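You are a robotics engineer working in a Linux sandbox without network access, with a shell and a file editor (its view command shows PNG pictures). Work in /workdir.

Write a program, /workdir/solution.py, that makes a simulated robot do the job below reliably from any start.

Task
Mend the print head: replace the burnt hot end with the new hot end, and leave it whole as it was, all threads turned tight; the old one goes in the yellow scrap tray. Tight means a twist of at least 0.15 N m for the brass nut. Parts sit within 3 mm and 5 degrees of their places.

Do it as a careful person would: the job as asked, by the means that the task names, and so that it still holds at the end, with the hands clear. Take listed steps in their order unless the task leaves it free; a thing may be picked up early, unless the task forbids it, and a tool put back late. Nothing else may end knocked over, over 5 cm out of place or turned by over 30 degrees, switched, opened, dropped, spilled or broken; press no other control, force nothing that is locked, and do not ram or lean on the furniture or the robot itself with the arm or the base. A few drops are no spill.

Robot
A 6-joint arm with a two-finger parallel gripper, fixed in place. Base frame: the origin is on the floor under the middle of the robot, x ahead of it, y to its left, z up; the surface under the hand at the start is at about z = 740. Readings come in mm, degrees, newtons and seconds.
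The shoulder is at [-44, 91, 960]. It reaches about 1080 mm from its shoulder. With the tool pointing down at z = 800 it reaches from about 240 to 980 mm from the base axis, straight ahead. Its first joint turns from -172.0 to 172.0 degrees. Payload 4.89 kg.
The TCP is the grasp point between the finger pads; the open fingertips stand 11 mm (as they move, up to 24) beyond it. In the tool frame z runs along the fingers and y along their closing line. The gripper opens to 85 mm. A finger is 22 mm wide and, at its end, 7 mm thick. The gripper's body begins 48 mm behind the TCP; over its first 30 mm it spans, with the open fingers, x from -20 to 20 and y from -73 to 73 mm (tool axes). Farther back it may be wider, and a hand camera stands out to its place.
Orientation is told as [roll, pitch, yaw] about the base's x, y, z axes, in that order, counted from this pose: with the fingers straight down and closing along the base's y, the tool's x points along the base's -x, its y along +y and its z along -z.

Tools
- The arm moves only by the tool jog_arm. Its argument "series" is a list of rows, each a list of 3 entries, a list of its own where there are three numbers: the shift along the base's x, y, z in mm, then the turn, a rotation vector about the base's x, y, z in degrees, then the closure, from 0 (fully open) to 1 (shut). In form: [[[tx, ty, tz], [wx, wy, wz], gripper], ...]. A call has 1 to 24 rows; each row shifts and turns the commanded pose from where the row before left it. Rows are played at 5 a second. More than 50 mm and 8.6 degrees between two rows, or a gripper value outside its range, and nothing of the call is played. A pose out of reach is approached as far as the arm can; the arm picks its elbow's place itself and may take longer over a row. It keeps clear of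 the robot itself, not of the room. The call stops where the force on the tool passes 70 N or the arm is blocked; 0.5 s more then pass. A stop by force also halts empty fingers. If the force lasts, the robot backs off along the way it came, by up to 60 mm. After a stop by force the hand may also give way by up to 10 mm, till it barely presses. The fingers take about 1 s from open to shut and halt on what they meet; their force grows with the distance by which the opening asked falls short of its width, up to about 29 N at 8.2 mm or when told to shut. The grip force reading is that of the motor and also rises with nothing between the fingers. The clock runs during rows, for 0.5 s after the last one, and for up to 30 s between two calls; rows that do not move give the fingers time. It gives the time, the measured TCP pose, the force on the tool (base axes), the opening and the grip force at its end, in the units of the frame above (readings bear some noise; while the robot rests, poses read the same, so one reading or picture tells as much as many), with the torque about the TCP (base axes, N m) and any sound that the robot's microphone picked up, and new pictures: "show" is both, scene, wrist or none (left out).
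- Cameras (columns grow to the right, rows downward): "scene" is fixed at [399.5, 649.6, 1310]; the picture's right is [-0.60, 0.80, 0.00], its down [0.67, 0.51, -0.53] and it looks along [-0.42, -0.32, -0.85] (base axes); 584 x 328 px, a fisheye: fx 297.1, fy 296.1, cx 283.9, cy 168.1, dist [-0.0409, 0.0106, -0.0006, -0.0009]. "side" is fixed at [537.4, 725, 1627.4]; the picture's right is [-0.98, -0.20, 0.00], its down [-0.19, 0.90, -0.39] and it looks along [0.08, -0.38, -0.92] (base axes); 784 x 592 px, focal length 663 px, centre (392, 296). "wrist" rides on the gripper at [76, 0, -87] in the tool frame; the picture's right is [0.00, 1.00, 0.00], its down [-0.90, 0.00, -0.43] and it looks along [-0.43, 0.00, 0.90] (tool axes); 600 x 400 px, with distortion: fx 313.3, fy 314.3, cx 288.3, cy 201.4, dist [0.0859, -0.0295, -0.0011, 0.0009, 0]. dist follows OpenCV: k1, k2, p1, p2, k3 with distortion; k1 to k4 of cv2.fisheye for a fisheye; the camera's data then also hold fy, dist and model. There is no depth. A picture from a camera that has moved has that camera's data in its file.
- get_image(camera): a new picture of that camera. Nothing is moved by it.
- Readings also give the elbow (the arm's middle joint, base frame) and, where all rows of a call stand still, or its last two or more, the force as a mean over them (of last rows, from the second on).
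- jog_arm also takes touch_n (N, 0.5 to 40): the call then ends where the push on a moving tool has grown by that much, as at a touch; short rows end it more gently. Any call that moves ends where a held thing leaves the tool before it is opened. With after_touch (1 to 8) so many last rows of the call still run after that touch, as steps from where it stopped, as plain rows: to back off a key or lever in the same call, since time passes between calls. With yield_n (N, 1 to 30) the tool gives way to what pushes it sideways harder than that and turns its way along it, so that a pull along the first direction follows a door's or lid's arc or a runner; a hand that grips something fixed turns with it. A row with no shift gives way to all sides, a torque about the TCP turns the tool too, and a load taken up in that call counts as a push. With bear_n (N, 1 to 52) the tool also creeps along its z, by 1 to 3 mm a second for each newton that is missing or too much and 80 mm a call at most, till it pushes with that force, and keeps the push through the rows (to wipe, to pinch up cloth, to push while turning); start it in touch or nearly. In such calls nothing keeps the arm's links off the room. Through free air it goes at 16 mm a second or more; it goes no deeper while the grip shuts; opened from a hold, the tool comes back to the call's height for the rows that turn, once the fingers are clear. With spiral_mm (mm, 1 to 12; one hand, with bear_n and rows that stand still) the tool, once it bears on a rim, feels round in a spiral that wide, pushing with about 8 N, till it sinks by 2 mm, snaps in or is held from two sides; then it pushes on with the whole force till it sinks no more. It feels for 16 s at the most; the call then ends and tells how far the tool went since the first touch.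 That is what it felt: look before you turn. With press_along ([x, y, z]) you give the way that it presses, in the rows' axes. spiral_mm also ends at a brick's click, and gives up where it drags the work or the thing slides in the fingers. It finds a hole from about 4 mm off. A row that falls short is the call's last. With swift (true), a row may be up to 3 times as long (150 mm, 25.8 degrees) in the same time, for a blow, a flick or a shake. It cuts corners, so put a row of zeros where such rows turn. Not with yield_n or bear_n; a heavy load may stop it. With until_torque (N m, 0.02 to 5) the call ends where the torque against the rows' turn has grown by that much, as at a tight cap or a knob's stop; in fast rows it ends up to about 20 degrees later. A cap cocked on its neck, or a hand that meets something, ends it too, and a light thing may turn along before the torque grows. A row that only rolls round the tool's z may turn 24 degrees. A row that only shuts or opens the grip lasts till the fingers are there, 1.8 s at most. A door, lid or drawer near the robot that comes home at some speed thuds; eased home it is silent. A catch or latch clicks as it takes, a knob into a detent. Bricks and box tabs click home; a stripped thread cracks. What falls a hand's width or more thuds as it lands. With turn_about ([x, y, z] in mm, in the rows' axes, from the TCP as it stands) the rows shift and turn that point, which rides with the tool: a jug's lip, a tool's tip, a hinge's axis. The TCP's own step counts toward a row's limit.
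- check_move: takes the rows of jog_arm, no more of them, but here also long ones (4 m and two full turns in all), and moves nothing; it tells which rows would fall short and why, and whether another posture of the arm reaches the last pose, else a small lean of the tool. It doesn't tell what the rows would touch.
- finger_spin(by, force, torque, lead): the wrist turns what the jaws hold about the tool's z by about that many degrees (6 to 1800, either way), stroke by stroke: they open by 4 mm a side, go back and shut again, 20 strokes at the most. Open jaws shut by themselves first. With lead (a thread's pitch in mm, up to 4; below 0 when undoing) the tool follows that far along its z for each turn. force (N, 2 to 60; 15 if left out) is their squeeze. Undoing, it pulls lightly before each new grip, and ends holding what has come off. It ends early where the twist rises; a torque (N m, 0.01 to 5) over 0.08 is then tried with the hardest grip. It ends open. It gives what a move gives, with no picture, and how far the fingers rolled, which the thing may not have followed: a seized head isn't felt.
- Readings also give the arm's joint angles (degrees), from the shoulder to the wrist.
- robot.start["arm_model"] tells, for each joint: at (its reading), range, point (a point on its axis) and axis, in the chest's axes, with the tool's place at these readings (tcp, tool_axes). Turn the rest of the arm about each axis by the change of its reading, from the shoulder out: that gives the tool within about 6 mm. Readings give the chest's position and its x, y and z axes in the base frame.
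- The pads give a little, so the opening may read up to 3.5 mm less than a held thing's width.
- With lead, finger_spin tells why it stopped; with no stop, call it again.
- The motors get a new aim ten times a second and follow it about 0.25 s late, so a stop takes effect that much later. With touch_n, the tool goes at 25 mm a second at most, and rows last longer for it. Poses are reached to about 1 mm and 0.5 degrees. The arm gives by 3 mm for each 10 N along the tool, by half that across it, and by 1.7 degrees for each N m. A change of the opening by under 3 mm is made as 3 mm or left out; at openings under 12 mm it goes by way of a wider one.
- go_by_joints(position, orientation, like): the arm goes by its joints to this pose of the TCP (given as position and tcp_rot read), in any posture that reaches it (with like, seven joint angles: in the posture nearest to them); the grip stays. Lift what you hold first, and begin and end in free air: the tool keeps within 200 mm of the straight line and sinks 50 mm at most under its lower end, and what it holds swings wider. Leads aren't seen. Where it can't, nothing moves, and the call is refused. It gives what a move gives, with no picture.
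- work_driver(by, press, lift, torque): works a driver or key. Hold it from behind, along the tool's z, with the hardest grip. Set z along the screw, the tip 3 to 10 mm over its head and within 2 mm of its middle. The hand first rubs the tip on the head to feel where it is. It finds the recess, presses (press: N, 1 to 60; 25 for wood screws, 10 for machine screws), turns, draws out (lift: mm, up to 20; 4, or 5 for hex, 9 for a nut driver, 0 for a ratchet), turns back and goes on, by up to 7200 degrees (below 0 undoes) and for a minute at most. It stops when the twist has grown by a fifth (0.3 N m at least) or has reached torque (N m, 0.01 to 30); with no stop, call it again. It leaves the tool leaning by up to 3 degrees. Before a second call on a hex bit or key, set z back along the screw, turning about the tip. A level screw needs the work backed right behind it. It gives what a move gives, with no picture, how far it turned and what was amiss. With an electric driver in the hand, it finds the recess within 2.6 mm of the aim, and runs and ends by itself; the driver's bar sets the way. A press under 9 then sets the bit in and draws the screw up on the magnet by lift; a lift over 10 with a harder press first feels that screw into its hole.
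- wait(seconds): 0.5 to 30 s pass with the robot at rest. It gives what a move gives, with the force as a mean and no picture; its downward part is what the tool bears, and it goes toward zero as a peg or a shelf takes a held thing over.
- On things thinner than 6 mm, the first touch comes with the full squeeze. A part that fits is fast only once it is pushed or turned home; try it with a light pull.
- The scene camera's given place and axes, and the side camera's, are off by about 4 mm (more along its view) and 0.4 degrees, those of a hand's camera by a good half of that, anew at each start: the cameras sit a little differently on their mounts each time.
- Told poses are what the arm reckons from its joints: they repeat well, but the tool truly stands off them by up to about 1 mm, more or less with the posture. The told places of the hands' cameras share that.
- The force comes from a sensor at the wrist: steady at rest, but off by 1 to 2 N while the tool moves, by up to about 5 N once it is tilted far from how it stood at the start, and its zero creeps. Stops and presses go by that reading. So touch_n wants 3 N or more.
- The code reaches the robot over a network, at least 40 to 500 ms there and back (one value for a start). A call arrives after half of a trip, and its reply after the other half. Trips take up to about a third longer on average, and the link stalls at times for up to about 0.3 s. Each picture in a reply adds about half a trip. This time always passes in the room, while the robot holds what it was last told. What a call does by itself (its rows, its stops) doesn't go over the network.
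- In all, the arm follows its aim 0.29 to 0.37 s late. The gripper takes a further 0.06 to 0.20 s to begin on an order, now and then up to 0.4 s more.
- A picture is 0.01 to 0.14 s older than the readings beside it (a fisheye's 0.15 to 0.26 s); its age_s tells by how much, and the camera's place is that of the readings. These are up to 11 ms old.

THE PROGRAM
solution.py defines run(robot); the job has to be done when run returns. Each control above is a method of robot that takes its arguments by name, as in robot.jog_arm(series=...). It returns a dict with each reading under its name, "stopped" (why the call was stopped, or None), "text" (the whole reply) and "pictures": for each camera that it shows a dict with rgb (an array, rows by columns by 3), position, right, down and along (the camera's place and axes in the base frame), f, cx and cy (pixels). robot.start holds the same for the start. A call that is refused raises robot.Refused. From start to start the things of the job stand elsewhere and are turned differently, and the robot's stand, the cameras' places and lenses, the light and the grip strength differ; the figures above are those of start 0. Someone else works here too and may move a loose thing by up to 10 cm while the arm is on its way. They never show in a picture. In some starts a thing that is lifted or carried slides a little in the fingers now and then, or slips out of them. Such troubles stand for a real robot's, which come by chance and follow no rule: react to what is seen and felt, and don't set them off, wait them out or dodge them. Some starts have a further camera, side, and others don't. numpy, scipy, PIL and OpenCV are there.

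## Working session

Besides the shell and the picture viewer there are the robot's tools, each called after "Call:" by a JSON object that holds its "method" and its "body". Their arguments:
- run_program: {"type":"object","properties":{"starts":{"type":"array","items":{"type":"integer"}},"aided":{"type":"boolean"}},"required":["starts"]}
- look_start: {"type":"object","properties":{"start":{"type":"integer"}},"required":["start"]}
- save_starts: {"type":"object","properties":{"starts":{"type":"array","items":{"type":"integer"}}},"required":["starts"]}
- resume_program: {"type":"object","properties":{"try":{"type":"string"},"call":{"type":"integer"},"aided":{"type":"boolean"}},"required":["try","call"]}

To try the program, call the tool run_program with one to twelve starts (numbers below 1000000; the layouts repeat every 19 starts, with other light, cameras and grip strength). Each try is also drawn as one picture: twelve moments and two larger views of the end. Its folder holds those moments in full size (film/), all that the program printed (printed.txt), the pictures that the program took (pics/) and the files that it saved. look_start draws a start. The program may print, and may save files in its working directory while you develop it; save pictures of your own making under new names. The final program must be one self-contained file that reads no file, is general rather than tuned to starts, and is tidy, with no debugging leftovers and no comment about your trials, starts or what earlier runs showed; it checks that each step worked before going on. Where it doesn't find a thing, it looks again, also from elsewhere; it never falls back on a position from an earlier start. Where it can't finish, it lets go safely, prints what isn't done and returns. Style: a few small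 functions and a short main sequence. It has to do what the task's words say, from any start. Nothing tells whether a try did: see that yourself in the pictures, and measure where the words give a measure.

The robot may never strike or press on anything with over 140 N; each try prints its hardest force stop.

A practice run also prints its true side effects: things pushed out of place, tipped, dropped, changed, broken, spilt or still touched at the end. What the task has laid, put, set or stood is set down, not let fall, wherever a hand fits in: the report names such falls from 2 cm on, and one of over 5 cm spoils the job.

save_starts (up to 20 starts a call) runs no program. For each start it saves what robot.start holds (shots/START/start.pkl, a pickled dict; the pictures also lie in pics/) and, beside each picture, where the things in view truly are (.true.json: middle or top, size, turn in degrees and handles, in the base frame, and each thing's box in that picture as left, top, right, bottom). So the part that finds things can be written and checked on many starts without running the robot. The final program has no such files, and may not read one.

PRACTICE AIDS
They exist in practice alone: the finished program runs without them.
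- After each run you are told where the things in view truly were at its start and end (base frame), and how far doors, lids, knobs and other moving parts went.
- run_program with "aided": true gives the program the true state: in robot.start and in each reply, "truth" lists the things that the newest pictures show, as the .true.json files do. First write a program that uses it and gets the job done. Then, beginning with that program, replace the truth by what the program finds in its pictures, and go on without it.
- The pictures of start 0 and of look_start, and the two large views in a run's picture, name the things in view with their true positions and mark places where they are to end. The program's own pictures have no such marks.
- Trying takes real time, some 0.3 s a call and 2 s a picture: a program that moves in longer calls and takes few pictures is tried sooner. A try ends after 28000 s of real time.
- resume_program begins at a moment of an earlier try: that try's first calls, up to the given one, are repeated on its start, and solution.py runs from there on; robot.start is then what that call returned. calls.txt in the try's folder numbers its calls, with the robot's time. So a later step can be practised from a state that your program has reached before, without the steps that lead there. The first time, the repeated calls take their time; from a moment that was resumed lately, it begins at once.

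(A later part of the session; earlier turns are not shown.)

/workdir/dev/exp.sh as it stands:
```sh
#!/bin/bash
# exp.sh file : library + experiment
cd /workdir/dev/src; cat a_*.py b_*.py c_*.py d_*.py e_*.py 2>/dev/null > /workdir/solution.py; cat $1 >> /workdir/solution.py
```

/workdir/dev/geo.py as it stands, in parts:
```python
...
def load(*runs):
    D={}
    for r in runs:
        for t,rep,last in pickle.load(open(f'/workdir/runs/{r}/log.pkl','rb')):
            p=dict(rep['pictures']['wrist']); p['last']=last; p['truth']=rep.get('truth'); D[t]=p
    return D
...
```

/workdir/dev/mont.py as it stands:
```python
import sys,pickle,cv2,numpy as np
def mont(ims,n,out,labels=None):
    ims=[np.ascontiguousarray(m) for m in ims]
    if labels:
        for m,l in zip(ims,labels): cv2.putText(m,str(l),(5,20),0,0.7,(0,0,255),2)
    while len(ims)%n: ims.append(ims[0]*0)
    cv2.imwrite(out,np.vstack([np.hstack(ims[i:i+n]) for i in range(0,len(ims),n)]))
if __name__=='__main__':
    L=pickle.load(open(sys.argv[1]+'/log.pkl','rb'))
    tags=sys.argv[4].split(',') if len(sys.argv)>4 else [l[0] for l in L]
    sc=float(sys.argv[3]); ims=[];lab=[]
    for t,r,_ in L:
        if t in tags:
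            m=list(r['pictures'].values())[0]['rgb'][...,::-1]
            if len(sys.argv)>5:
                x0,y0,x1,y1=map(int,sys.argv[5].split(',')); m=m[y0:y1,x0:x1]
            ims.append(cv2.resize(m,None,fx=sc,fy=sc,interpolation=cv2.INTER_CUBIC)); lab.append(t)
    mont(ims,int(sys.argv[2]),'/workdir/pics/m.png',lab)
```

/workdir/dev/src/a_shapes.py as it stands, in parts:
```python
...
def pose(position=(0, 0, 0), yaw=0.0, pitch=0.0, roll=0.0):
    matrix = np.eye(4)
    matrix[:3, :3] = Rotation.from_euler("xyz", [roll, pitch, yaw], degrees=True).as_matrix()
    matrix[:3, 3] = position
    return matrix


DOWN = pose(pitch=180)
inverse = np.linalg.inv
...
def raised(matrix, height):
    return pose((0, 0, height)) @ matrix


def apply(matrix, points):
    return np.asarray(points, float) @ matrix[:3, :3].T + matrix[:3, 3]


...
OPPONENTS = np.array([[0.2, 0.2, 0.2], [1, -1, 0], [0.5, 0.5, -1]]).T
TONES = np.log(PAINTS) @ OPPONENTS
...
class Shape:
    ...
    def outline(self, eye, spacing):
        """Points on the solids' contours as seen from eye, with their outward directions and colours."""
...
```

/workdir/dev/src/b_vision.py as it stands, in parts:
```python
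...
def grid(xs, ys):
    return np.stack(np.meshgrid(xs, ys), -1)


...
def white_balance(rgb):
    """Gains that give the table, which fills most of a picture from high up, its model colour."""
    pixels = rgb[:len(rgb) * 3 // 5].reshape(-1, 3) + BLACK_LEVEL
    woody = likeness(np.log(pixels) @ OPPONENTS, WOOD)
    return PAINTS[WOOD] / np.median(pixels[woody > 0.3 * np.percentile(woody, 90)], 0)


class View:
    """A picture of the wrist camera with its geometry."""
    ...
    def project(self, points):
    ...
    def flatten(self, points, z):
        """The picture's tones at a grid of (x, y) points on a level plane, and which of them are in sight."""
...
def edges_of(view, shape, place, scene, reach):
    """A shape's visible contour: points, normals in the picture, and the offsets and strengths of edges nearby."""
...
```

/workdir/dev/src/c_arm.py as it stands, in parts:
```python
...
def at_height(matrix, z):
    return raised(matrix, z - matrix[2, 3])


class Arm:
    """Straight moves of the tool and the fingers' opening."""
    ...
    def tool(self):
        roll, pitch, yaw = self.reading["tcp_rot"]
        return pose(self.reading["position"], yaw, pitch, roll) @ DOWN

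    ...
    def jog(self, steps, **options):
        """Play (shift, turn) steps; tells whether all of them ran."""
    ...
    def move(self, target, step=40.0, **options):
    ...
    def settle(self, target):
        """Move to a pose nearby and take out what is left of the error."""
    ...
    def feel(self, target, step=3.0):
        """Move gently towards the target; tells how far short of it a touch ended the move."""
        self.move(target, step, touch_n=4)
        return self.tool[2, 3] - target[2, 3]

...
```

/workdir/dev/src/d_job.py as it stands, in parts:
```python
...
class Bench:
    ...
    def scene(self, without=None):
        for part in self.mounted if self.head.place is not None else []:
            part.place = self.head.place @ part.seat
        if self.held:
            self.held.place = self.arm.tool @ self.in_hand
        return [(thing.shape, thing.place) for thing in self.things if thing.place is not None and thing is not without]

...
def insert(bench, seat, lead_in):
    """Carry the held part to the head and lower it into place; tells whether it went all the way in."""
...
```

View /workdir/pics/m.png

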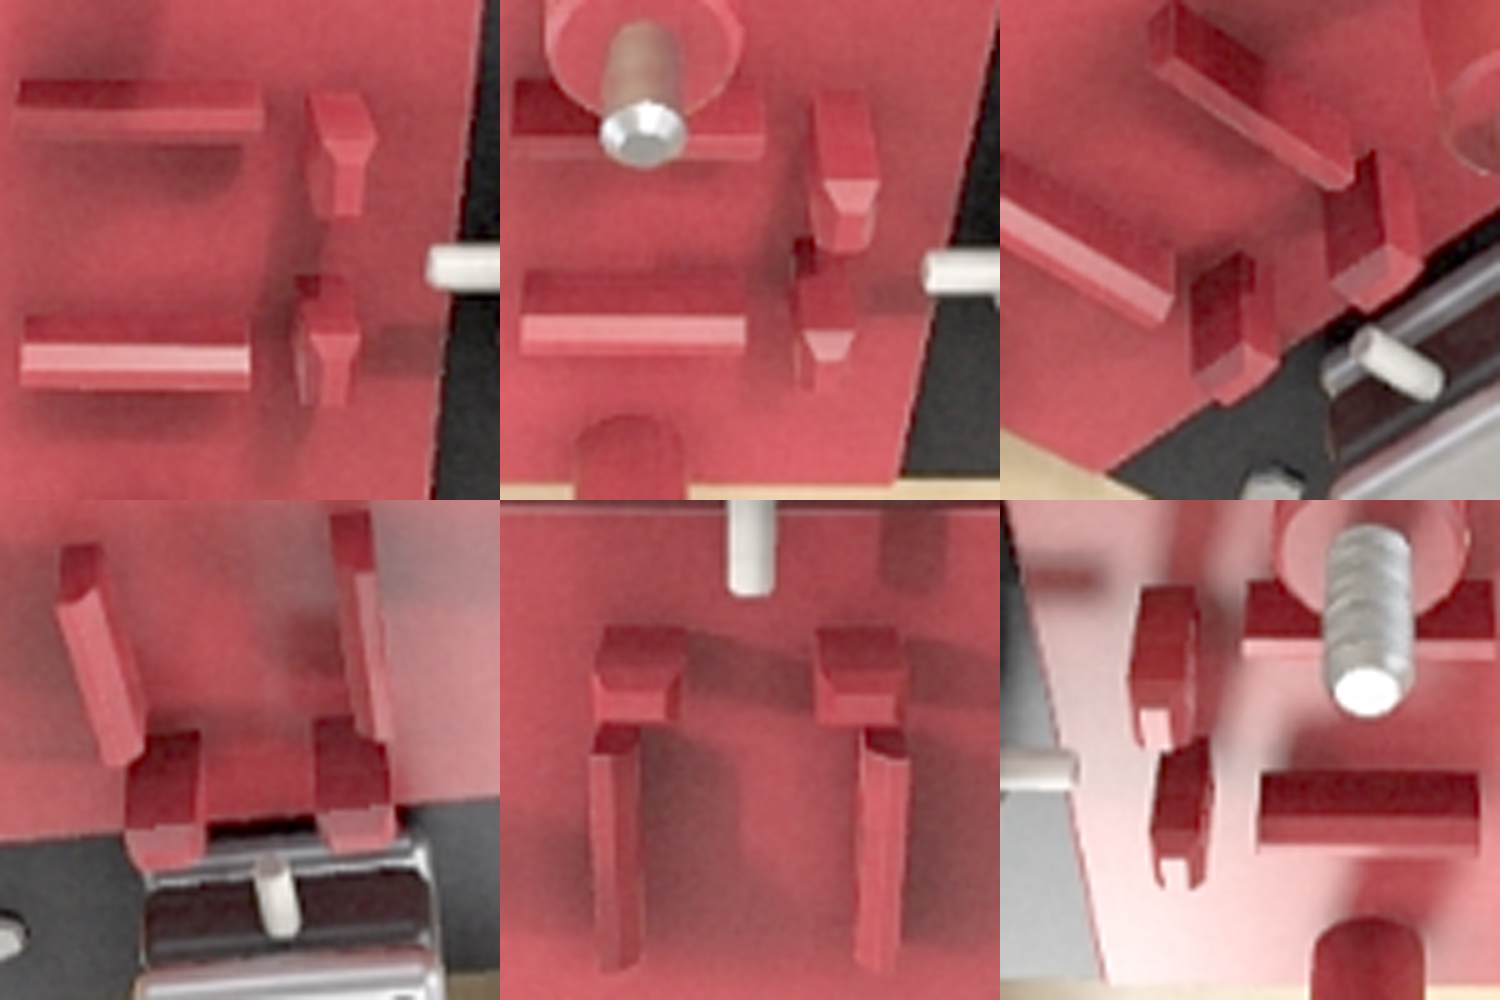

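```bash
cd /workdir/dev; cat > /tmp/x.py <<'E'

def run(robot):
    arm=Arm(robot); arm.closure=1.0
    T=pose((644.4,508.2,825.5),44.2)
    for dx,dy in [(0.5,0),(-2.5,0),(1.5,1),(-3,-1.5),(0.5,2),(-0.9,0)]:
        t=T@pose((dx,dy,0))@DOWN
        arm.move(raised(t,-3)); arm.settle(raised(t,-3))
        arm.feel(raised(t,-13.5),step=1)
        p=apply(inverse(T),arm.tool[:3,3]); t0=arm.reading['time']
        arm.jog([(np.zeros(3),np.zeros(3))]*2,bear_n=5,spiral_mm=4)
        print(dx,dy,p.round(1),'->',apply(inverse(T),arm.tool[:3,3]).round(1),(np.array(arm.reading['contact_force'])@T[:3,:3]).round(1),arm.reading['stopped'],arm.width,round(arm.reading['time']-t0,1),arm.reading['tcp_rot'])
        if dx==0.5 and dy==0: print(arm.reading['text'][-500:])
        r=robot.get_image(camera='wrist'); print('   ',[(t['centre'],t['yaw'],t['tilt']) for t in r['truth'] if t['name'] in('new hot end','spare print head')])
        arm.move(at_height(arm.tool,823),step=3)
E
./exp.sh /tmp/x.py
```

```text
(no output)
```

Call:
{"method": "resume_program", "body": {"try": "009_start6", "call": 93, "aided": true}}

```text
start 6: the program ran to its end; ended at 431 s after 30 calls; force stops 0; side effects: head new is still touched; picture: runs/011_start6/film.png
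truly, at the start (base frame, mm): spare print head middle [636.0, 499.0, 780.0], turned 134.0 degrees; new hot end middle [747.0, 307.0, 755.0], turned 137.0 degrees; fan shroud middle [644.0, 508.0, 795.0], turned 134.0 degrees; brass nut middle [615.0, 539.0, 819.0], turned 134.0 degrees; burnt hot end middle [647.0, 510.0, 787.0], turned 134.0 degrees; yellow scrap tray top [473.0, 588.0, 744.0], turned 154.0 degrees; leaflet middle [407.0, 210.0, 873.0], turned 135.0 degrees
truly, at the end (base frame, mm): spare print head middle [636.0, 499.0, 780.0], turned 134.0 degrees; new hot end middle [647.0, 510.0, 800.0], turned 135.0 degrees; fan shroud middle [589.0, 318.0, 756.0], turned 121.0 degrees; brass nut middle [514.0, 378.0, 747.0], turned -141.0 degrees; burnt hot end middle [474.0, 592.0, 755.0], turned 155.0 degrees; yellow scrap tray top [473.0, 588.0, 744.0], turned 154.0 degrees; yellow scrap tray middle [473.0, 588.0, 752.0], turned 154.0 degrees; spares tray middle [752.0, 313.0, 746.0], turned 137.0 degrees; leaflet middle [407.0, 210.0, 873.0], turned 135.0 degrees
0.5 0 [ 0.6 -0.1 -8.6] -> [ -0.9  -0.9 -15.7] [-0.8  0.1  0.9] stopped in row 2: it sank and bears again, or is held from two sides; the commanded pose is now the measured one 21.7 6.0 [0.2, -0.2, 43.0]
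force: [-0.43, -0.01, 3.6]
torque: [0.06, -0.08, 0.02]
width: 21.7
finger_force: 40.2
joint angles: [30.9, 48.5, 0.0, 70.4, 119.1, 89.7, -12.1]
elbow: [329.9, 169.8, 1241.0]
joints allow a turn about the tool's z of: [180.0, -160.0]
the tool went since the first touch: [-0.5, -1.5, -7.2]
chest position: [0.1, -0.0, 959.9]
chest axes: [[1.0, 0.0, 0.0], [0.0, 1.0, 0.0], [0.0, 0.0, 1.0]]
stopped in row 2: it sank and bears again, or is held from two sides; the commanded pose is now the measured one
    [([636.0, 499.0, 780.0], 134.0, 0), ([647.0, 510.0, 787.0], 133.0, 0)]
-2.5 0 [-2.6  0.  -8.7] -> [ -0.5   0.5 -15.7] [-0.6 -0.9  0.3] stopped in row 2: it sank and bears again, or is held from two sides; the commanded pose is now the measured one 21.7 5.4 [0.1, -0.2, 44.9]
    [([636.0, 499.0, 780.0], 134.0, 0), ([647.0, 511.0, 787.0], 135.0, 0)]
1.5 1 [ 1.8 -0.3 -8.5] -> [ -0.7  -1.  -15.7] [-0.1 -0.4  0.8] stopped in row 2: it sank and bears again, or is held from two sides; the commanded pose is now the measured one 21.7 6.4 [0.3, -0.2, 42.8]
    [([636.0, 499.0, 780.0], 134.0, 0), ([648.0, 510.0, 787.0], 133.0, 0)]
-3 -1.5 [-2.5 -0.2 -8.5] -> [ -0.8   0.6 -15.6] [-1.9 -0.7  1.2] stopped in row 2: it sank and bears again, or is held from two sides; the commanded pose is now the measured one 21.7 5.9 [-0.8, -0.4, 45.0]
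    [([636.0, 499.0, 780.0], 134.0, 0), ([647.0, 511.0, 787.0], 135.0, 1)]
0.5 2 [-0.2  2.  -7.1] -> [ -0.8   0.3 -15.7] [-0.3 -0.9  0.3] stopped in row 2: it sank and bears again, or is held from two sides; the commanded pose is now the measured one 21.7 6.2 [-0.1, -0.1, 44.1]
    [([636.0, 499.0, 780.0], 134.0, 0), ([647.0, 511.0, 787.0], 134.0, 0)]
-0.9 0 [ -0.8   0.3 -13.9] -> [ -0.7  -0.2 -15.5] [-0.9  0.7  0.3] stopped in row 2: it sank and bears again, or is held from two sides; the commanded pose is now the measured one 21.7 5.0 [0.2, -0.1, 45.0]
    [([636.0, 499.0, 780.0], 134.0, 0), ([647.0, 510.0, 787.0], 135.0, 0)]
```

```bash
cd /workdir/dev; python3 - <<'E'
import pickle
s=pickle.load(open('/workdir/shots/0/start.pkl','rb')); print(list(s)); m=s['arm_model']
for k,v in m.items(): print(k,v)
E
cat > rl.py <<'E'
import pickle,cv2,numpy as np,glob,sys,time
from mont import mont
exec(''.join(open(f).read() for f in sorted(glob.glob('/workdir/dev/src/[a-e]_*.py'))))
np.set_printoptions(precision=2,suppress=True,linewidth=200)
def tool_pose(r):
    a,b,c=r['tcp_rot']; return pose(r['position'],c,b,a)@DOWN
def recs(run):
    L=pickle.load(open(f'/workdir/runs/{run}/views.pkl','rb'))
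    for p in L: p['file']=f"/workdir/runs/{run}/pics/{p['n']:03d}_wrist.png"
    return L
def V(p,mount=None,gains=None):
    q=dict(p,rgb=cv2.imread(p['file'])[...,::-1].copy())
    return View(q,tool_pose(p['last']),p['last']['width'],p['mount'] if mount is None else mount,gains if gains is not None else p['gains'] if p['gains'] is not None else white_balance(q['rgb']))
def overlay(v,scene,scale=2,crop=None,hand=False,size=None,only=None):
    m=np.clip(v.image[...,::-1]-20,0,255); m=cv2.resize((255*(m/255.)**0.7).astype(np.uint8),None,fx=scale,fy=scale,interpolation=cv2.INTER_CUBIC)
    def dot(uv,c):
        for u in (uv+0.5)*scale-0.5: cv2.circle(m,(int(u[0]*16),int(u[1]*16)),12,c,-1,cv2.LINE_AA,4)
    for i,(s,p) in enumerate(scene[:only]):
        e=edges_of(v,s,p,scene[:i]+scene[i+1:],3)
        if e is None: continue
        uv=v.project(apply(p,e[0])); good=(e[3]*(abs(e[2])<1)).max(1)>0.15
        dot(uv[good],(0,255,0)); dot(uv[~good],(255,0,255))
    if hand:
        s,p=v.hand; pts,_,_=s.outline(apply(np.linalg.inv(p),v.eye),2); dot(v.project(apply(p,pts)),(255,255,0))
    if size:
        s,p=scene[0]; c=v.project(apply(p,s.corners.mean(0))).astype(int); x=np.clip(c[0]-size//2,0,600-size); y=np.clip(c[1]-size//2,0,400-size); crop=(x,y,x+size,y+size)
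    if crop: m=m[crop[1]*scale:crop[3]*scale,crop[0]*scale:crop[2]*scale]
    return m
E
cat > /tmp/h.py <<'E'
import sys; sys.path.insert(0,'/workdir/dev')
from rl import *
ims=[]
for r in ['008_start0']+[f'009_start{i}' for i in (1,2,3,4,5,6,8,11)]:
    L=recs(r); H=L[2]['est']['print head']; pts=grid(*[np.arange(-150,150)*3.]*2)+H[:2,3]
    row=[]; free=np.zeros((300,300),bool)
    for p in L[:2]:
        v=V(p); t,seen=v.flatten(pts,740); rgb=np.clip(np.exp(t@np.linalg.inv(OPPONENTS))-20,0,255)*seen[...,None]
        row.append(rgb[...,::-1].astype(np.uint8)); free|=seen&(np.abs(t-TONES[0])<(0.45,0.09,0.16)).all(-1)
    row.append(np.dstack([np.uint8(free)*255]*3)); ims.append(np.hstack(row))
mont(ims,2,'/workdir/pics/m.png')
E
python3 /tmp/h.py
```

```text
['stopped', 'text', 'time', 'position', 'tcp_rot', 'contact_force', 'torque', 'width', 'finger_force', 'joint angles', 'elbow', 'chest position', 'chest axes', 'pictures', 'arm_model']
at [48.67, 9.65, 0.0, 102.51, 112.13, 90.03, 48.65]
range [[-170.0, 170.0], [-95.0, 112.0], [0.0, 0.0], [2.0, 164.0], [-66.0, 273.0], [-170.0, 170.0], [-175.0, 175.0]]
point [[60.0, 0.0, 0.0], [-43.6, 91.1, 0.0], [-43.6, 91.1, 0.0], [101.8, 58.1, 419.0], [341.5, 330.7, 271.2], [246.2, 414.6, 271.2], [312.2, 489.6, 171.1]]
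axis [[0.0, 0.0, 1.0], [-0.7509, 0.6604, 0.0], [0.0, 0.0, 0.0], [-0.7509, 0.6604, 0.0], [0.7509, -0.6604, 0.0], [-0.6604, -0.7509, 0.0005], [0.0001, -0.0007, -1.0]]
slides [False, False, False, False, False, False, False]
tcp [312.2, 489.5, 29.1]
tool_axes [[-1.0, -0.0004, -0.0001], [-0.0004, 1.0, -0.0007], [0.0001, -0.0007, -1.0]][ WARN:0@0.526] global loadsave.cpp:275 findDecoder imread_('/workdir/runs/008_start0/pics/006_wrist.png'): can't open/read file: check file path/integrity
Traceback (most recent call last):
  File "/tmp/h.py", line 8, in <module>
    v=V(p); t,seen=v.flatten(pts,740); rgb=np.clip(np.exp(t@np.linalg.inv(OPPONENTS))-20,0,255)*seen[...,None]
  File "/workdir/dev/rl.py", line 12, in V
    q=dict(p,rgb=cv2.imread(p['file'])[...,::-1].copy())
                 ~~~~~~~~~~~~~~~~~~~~~^^^^^^^^^^
TypeError: 'NoneType' object is not subscriptable
```

View /workdir/pics/m.png

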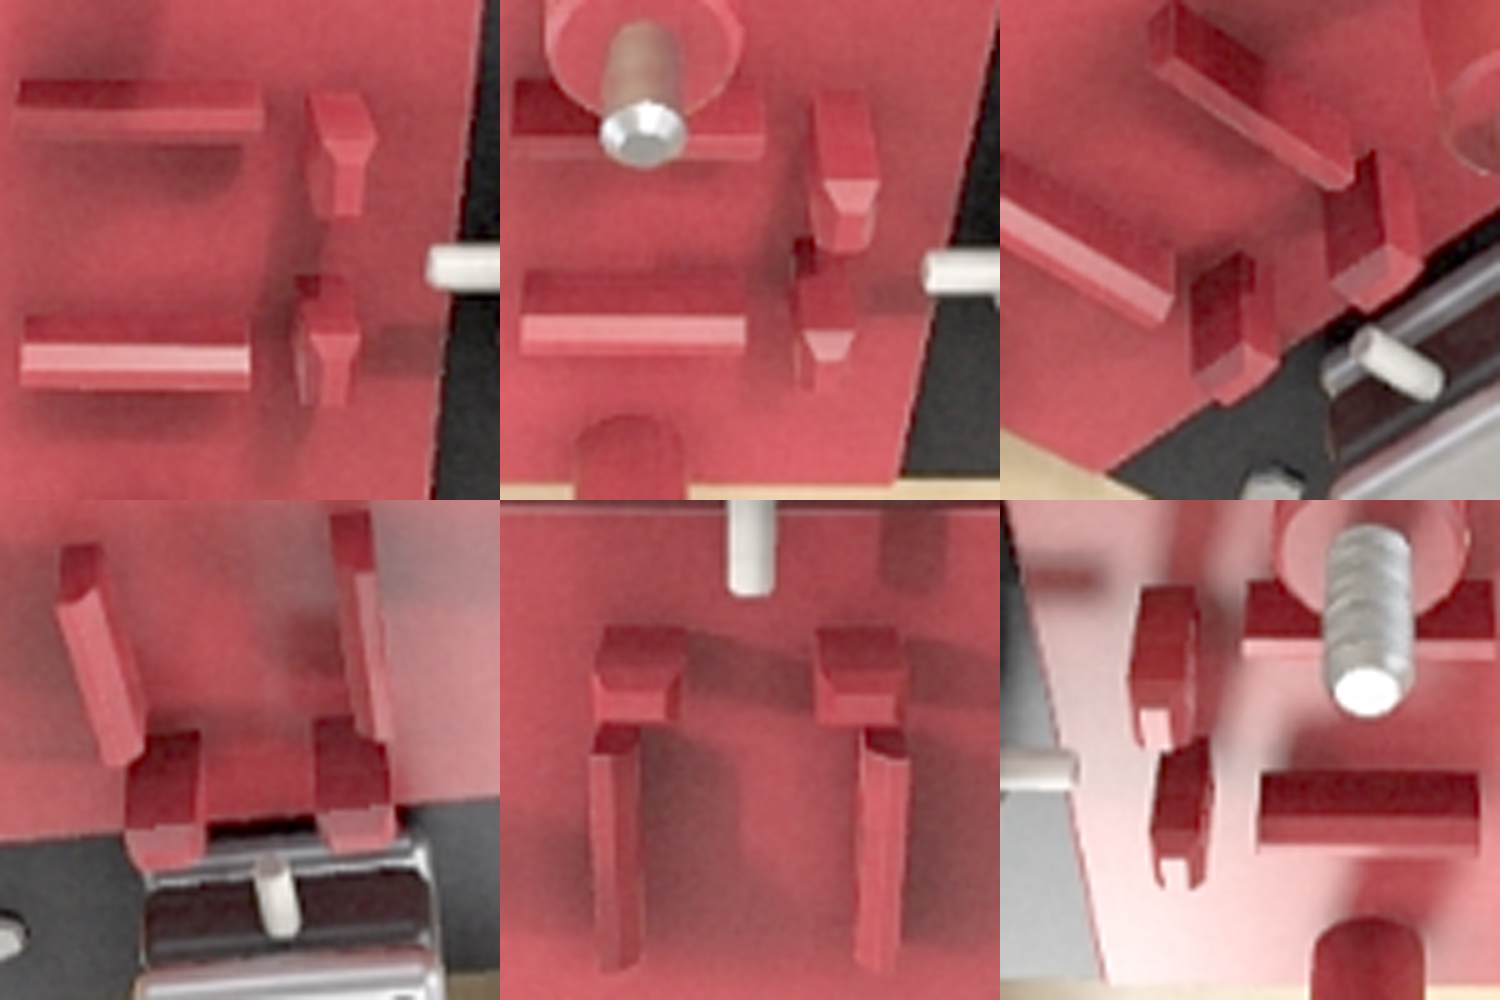

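```bash
cd /workdir; ls; ls dev dev/src runs; cat dev/build.sh dev/exp.sh dev/lg; wc -l dev/src/*; cat dev/src/a_shapes.py
```

```text
dev
pics
runs
shots
solution.py
start0
dev:
G.json
PM.pkl
base.py
build.sh
bundle.py
core.py
exp.sh
geo.py
lg
model.py
mont.py
ov.py
rl.py
show.py
src
t_detect.py

dev/src:
a_shapes.py
b_vision.py
c_arm.py
d_job.py
z_dev.py

runs:
002_start0
003_start0
004_start0
005_start0
006_start0
007_start20
007_start21
007_start22
007_start23
007_start24
007_start25
007_start26
007_start27
007_start28
007_start29
007_start30
007_start31
008_start0
009_start1
009_start11
009_start2
009_start3
009_start4
009_start5
009_start6
009_start8
010_start6
011_start6
#!/bin/bash
cd /workdir/dev/src; cat a_*.py b_*.py c_*.py d_*.py e_*.py 2>/dev/null > /workdir/solution.py
[ "$1" = final ] || cat z_dev.py >> /workdir/solution.py
python3 -c "import ast;ast.parse(open('/workdir/solution.py').read())" && wc -l /workdir/solution.py
#!/bin/bash
# exp.sh file : library + experiment
cd /workdir/dev/src; cat a_*.py b_*.py c_*.py d_*.py e_*.py 2>/dev/null > /workdir/solution.py; cat $1 >> /workdir/solution.py
#!/bin/bash
# lg run from to
awk -v a=$2 -v b=$3 '/^[0-9]/{n=$1} n>=a&&n<=b' /workdir/runs/$1/dev.txt | sed 's/reach_around/ra/; s/stopped in row [0-9]*: the force on the tool changed.*/TOUCH/; s/\.move / /; s/      judge/  J/; s/, /,/g; s/\.0\([],]\)/\1/g' | grep -v "${4:-XXXX}" | cut -c1-170
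  177 dev/src/a_shapes.py
  199 dev/src/b_vision.py
  105 dev/src/c_arm.py
  370 dev/src/d_job.py
   57 dev/src/z_dev.py
  908 total
"""Replace the burnt hot end of a print head with the new one.

The wrist camera finds every part by fitting a solid model to the picture's edges; the fingers
move each part with guarded approaches, and each step is checked before the next begins.
Lengths are in mm, angles in degrees, poses are 4 x 4 matrices in the base frame.
"""
from dataclasses import dataclass

import cv2
import numpy as np
from scipy.spatial import ConvexHull
from scipy.spatial.transform import Rotation


class Failure(Exception):
    """The job cannot go on."""


# ---------------------------------------------------------------- poses

def pose(position=(0, 0, 0), yaw=0.0, pitch=0.0, roll=0.0):
    matrix = np.eye(4)
    matrix[:3, :3] = Rotation.from_euler("xyz", [roll, pitch, yaw], degrees=True).as_matrix()
    matrix[:3, 3] = position
    return matrix


DOWN = pose(pitch=180)
inverse = np.linalg.inv


def nudge(step):
    """A small move, given as three shifts and three turns."""
    return pose(step[:3], step[5], step[4], step[3])


def raised(matrix, height):
    return pose((0, 0, height)) @ matrix


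def apply(matrix, points):
    return np.asarray(points, float) @ matrix[:3, :3].T + matrix[:3, 3]


def unit(vectors):
    return vectors / (np.linalg.norm(vectors, axis=-1, keepdims=True) + 1e-9)


def heading(matrix):
    return np.degrees(np.arctan2(-matrix[0, 1], matrix[1, 1]))


def wrapped(angle, period=360):
    return (angle + period / 2) % period - period / 2


def turn_between(start, end):
    return Rotation.from_matrix(end[:3, :3] @ start[:3, :3].T).as_rotvec(degrees=True)


def gap(first, second, axes=3):
    return np.linalg.norm((first - second)[:axes, 3])


# ---------------------------------------------------------------- models of the things

COLOURS = {
    "wood": (205, 170, 120), "finger": (58, 54, 49), "grey": (84, 85, 86), "black": (26, 25, 25),
    "red": (135, 38, 41), "steel": (150, 147, 141), "dark": (52, 49, 47), "brass": (155, 118, 42),
    "bore": (47, 33, 16), "blue": (60, 115, 195), "fins": (115, 113, 108), "burnt": (46, 37, 31),
    "white": (215, 212, 202), "yellow": (220, 170, 20),
}
WOOD, FINGER = 0, 1
BLACK_LEVEL = 20.0
PAINTS = np.array(list(COLOURS.values())) + BLACK_LEVEL
OPPONENTS = np.array([[0.2, 0.2, 0.2], [1, -1, 0], [0.5, 0.5, -1]]).T
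TONES = np.log(PAINTS) @ OPPONENTS


def post(x, y, radius, zs, sides=16):
    return [(x + radius * np.cos(a), y + radius * np.sin(a), z)
            for a in np.arange(sides) * 2 * np.pi / sides for z in zs]


def rod(xs, radius, z=0.0):
    return [(x, y, z + h) for y, h, x in post(0, 0, radius, xs)]


def box(xs, ys, zs, corner=0.0):
    if not corner:
        return [(x, y, z) for x in xs for y in ys for z in zs]
    return [point for x in (xs[0] + corner, xs[1] - corner) for y in (ys[0] + corner, ys[1] - corner)
            for point in post(x, y, corner, zs, 12)]


class Shape:
    """A rigid thing made of convex solids, each given as its colour and its corners."""

    def __init__(self, *solids):
        self.colours = np.array([list(COLOURS).index(colour) for colour, _ in solids])
        self.corners = np.vstack([corners for _, corners in solids])
        self.planes, edges = [], []
        for colour, (_, corners) in zip(self.colours, solids):
            hull = ConvexHull(corners)
            self.planes.append(np.unique(hull.equations.round(5), axis=0).astype(np.float32))
            for (i, k), j in np.ndenumerate(hull.neighbors):
                if i < j and hull.equations[i, :3] @ hull.equations[j, :3] < 0.9999:
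                    edges.append((hull.points[np.delete(hull.simplices[i], k)], hull.equations[[i, j]], colour))
        self.ends, self.faces, self.edge_colours = (np.array(column) for column in zip(*edges))

    def outline(self, eye, spacing):
        """Points on the solids' contours as seen from eye, with their outward directions and colours."""
        facing = self.faces @ np.append(eye, 1) > 0
        edges = np.flatnonzero(facing[:, 0] != facing[:, 1])
        along = self.ends[edges, 1] - self.ends[edges, 0]
        lengths = np.linalg.norm(along, axis=1)
        marks = np.arange(spacing / 2, lengths.sum() - 1e-6, spacing)
        which = np.searchsorted(lengths.cumsum(), marks)
        edges, along = edges[which], along[which]
        points = self.ends[edges, 1] - unit(along) * (lengths.cumsum()[which] - marks)[:, None]
        outward = unit(np.cross(along, points - eye))
        outward *= np.sign((outward * self.faces[edges, :, :3].sum(1)).sum(1))[:, None]
        return points, outward, self.edge_colours[edges]


def hot_end(neck, fins, block):
    return Shape((neck, rod((-26.4, -22.6), 8)), (neck, rod((-22.6, -16.3), 6.3)), (neck, rod((-16.3, -13), 8)),
                 (fins, rod((-13, 13.2), 11.2)), (block, box((16.8, 26.8), (-7.7, 7.7), (-10.3, 10.3))))


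def tray(colour, height):
    rim, foot = box((-65, 65), (-57.5, 57.5), [height], 12), box((-62, 62), (-54.5, 54.5), [0], 12)
    walls = [[point for point in rim + foot if side * point[axis] > limit]
             for axis, limit in ((0, 58), (1, 51)) for side in (-1, 1)]
    return Shape(*[(colour, solid) for solid in walls + [foot + box((-62, 62), (-54.5, 54.5), [4], 12)]])


def tip_length(width):
    """How far the fingertips stand beyond the TCP at this opening."""
    return float(np.interp(width, [0, 12, 25, 35, 42, 59, 72, 85], [23.7, 24.1, 23.7, 23, 22, 19.1, 15.5, 10.6]))


def fingers(width):
    """The gripper at this opening, in the tool frame."""
    tip, solids = tip_length(width), []
    for side in (-1, 1):
        def across(*offsets):
            return [side * (width / 2 + offset) for offset in offsets]
        solids += [box((-11, 11), across(0, 8), (tip - 39, tip)),
                   box((-7, 7), across(5, 13), (tip - 9, tip - 6)) + box((-12, 12), across(2, 20), (tip - 58, tip - 44)),
                   box((-15, 15), across(10, 36), (tip - 58, tip - 50)) + box((-19, 19), (side * 10, side * 70), (-80, -65))]
    return Shape(*[("finger", solid) for solid in solids])


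# The head's origin lies on the table midway between its posts; x points to the nozzle, y to the nut.
HEAD = Shape(
    ("grey", box((-79.6, 55.2), (-72.3, 72.3), (0, 13.1))),
    ("black", box((-76.9, 32.6), (-55.7, 55.7), (27.7, 32.1))),
    ("red", box((-33.5, 29.4), (-51.7, 51.7), (32.1, 36.4))),
    ("steel", box((-75.7, -40.7), (-17.6, 17.6), (32.1, 39.1), 3)),
    ("black", box((-75.2, -41.2), (-17.1, 17.1), (39.1, 53.3), 3)),
    ("steel", box((-75.7, -40.7), (-17.6, 17.6), (53.3, 55.3), 3)),
    *[("dark", post(x, y, 2.3, (55.3, 57.4), 8)) for x in (-71.4, -45.2) for y in (-13.1, 13.1)],
    *[("steel", post(-55.4, y, 3.8, (32.1, 34.9), 8)) for y in (-40.4, 40.4)],
    ("white", rod((-40.7, -29.7), 2.1, 47)),
    *[("red", post(0, y, 6.9, (36.4, 66.6))) for y in (-43.1, 43.1)],
    ("steel", post(0, -43.1, 2.8, (66.6, 75.9), 8)),
    ("steel", post(0, 43.1, 2.8, (66.6, 80.2), 8)))
SHROUD = Shape(
    ("dark", box((-21, 21), (-21, 21), (20.2, 33))),
    ("dark", box((-10.9, 10.9), (-54.1, 54.1), (28.3, 33))),
    *[("dark", box((-12.8, 12.8), (side * 18.3, side * 21), (0, 20.2))) for side in (-1, 1)])
NUT = Shape(("brass", post(0, 0, 12.4, (4.2, 14), 20)), ("bore", post(0, 0, 3.2, (0, 14.05), 12)))
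NEW = hot_end("steel", "fins", "blue")
BURNT = hot_end("burnt", "burnt", "burnt")
SCRAP_TRAY = tray("yellow", 25)
SPARES_TRAY = tray("white", 12)
```

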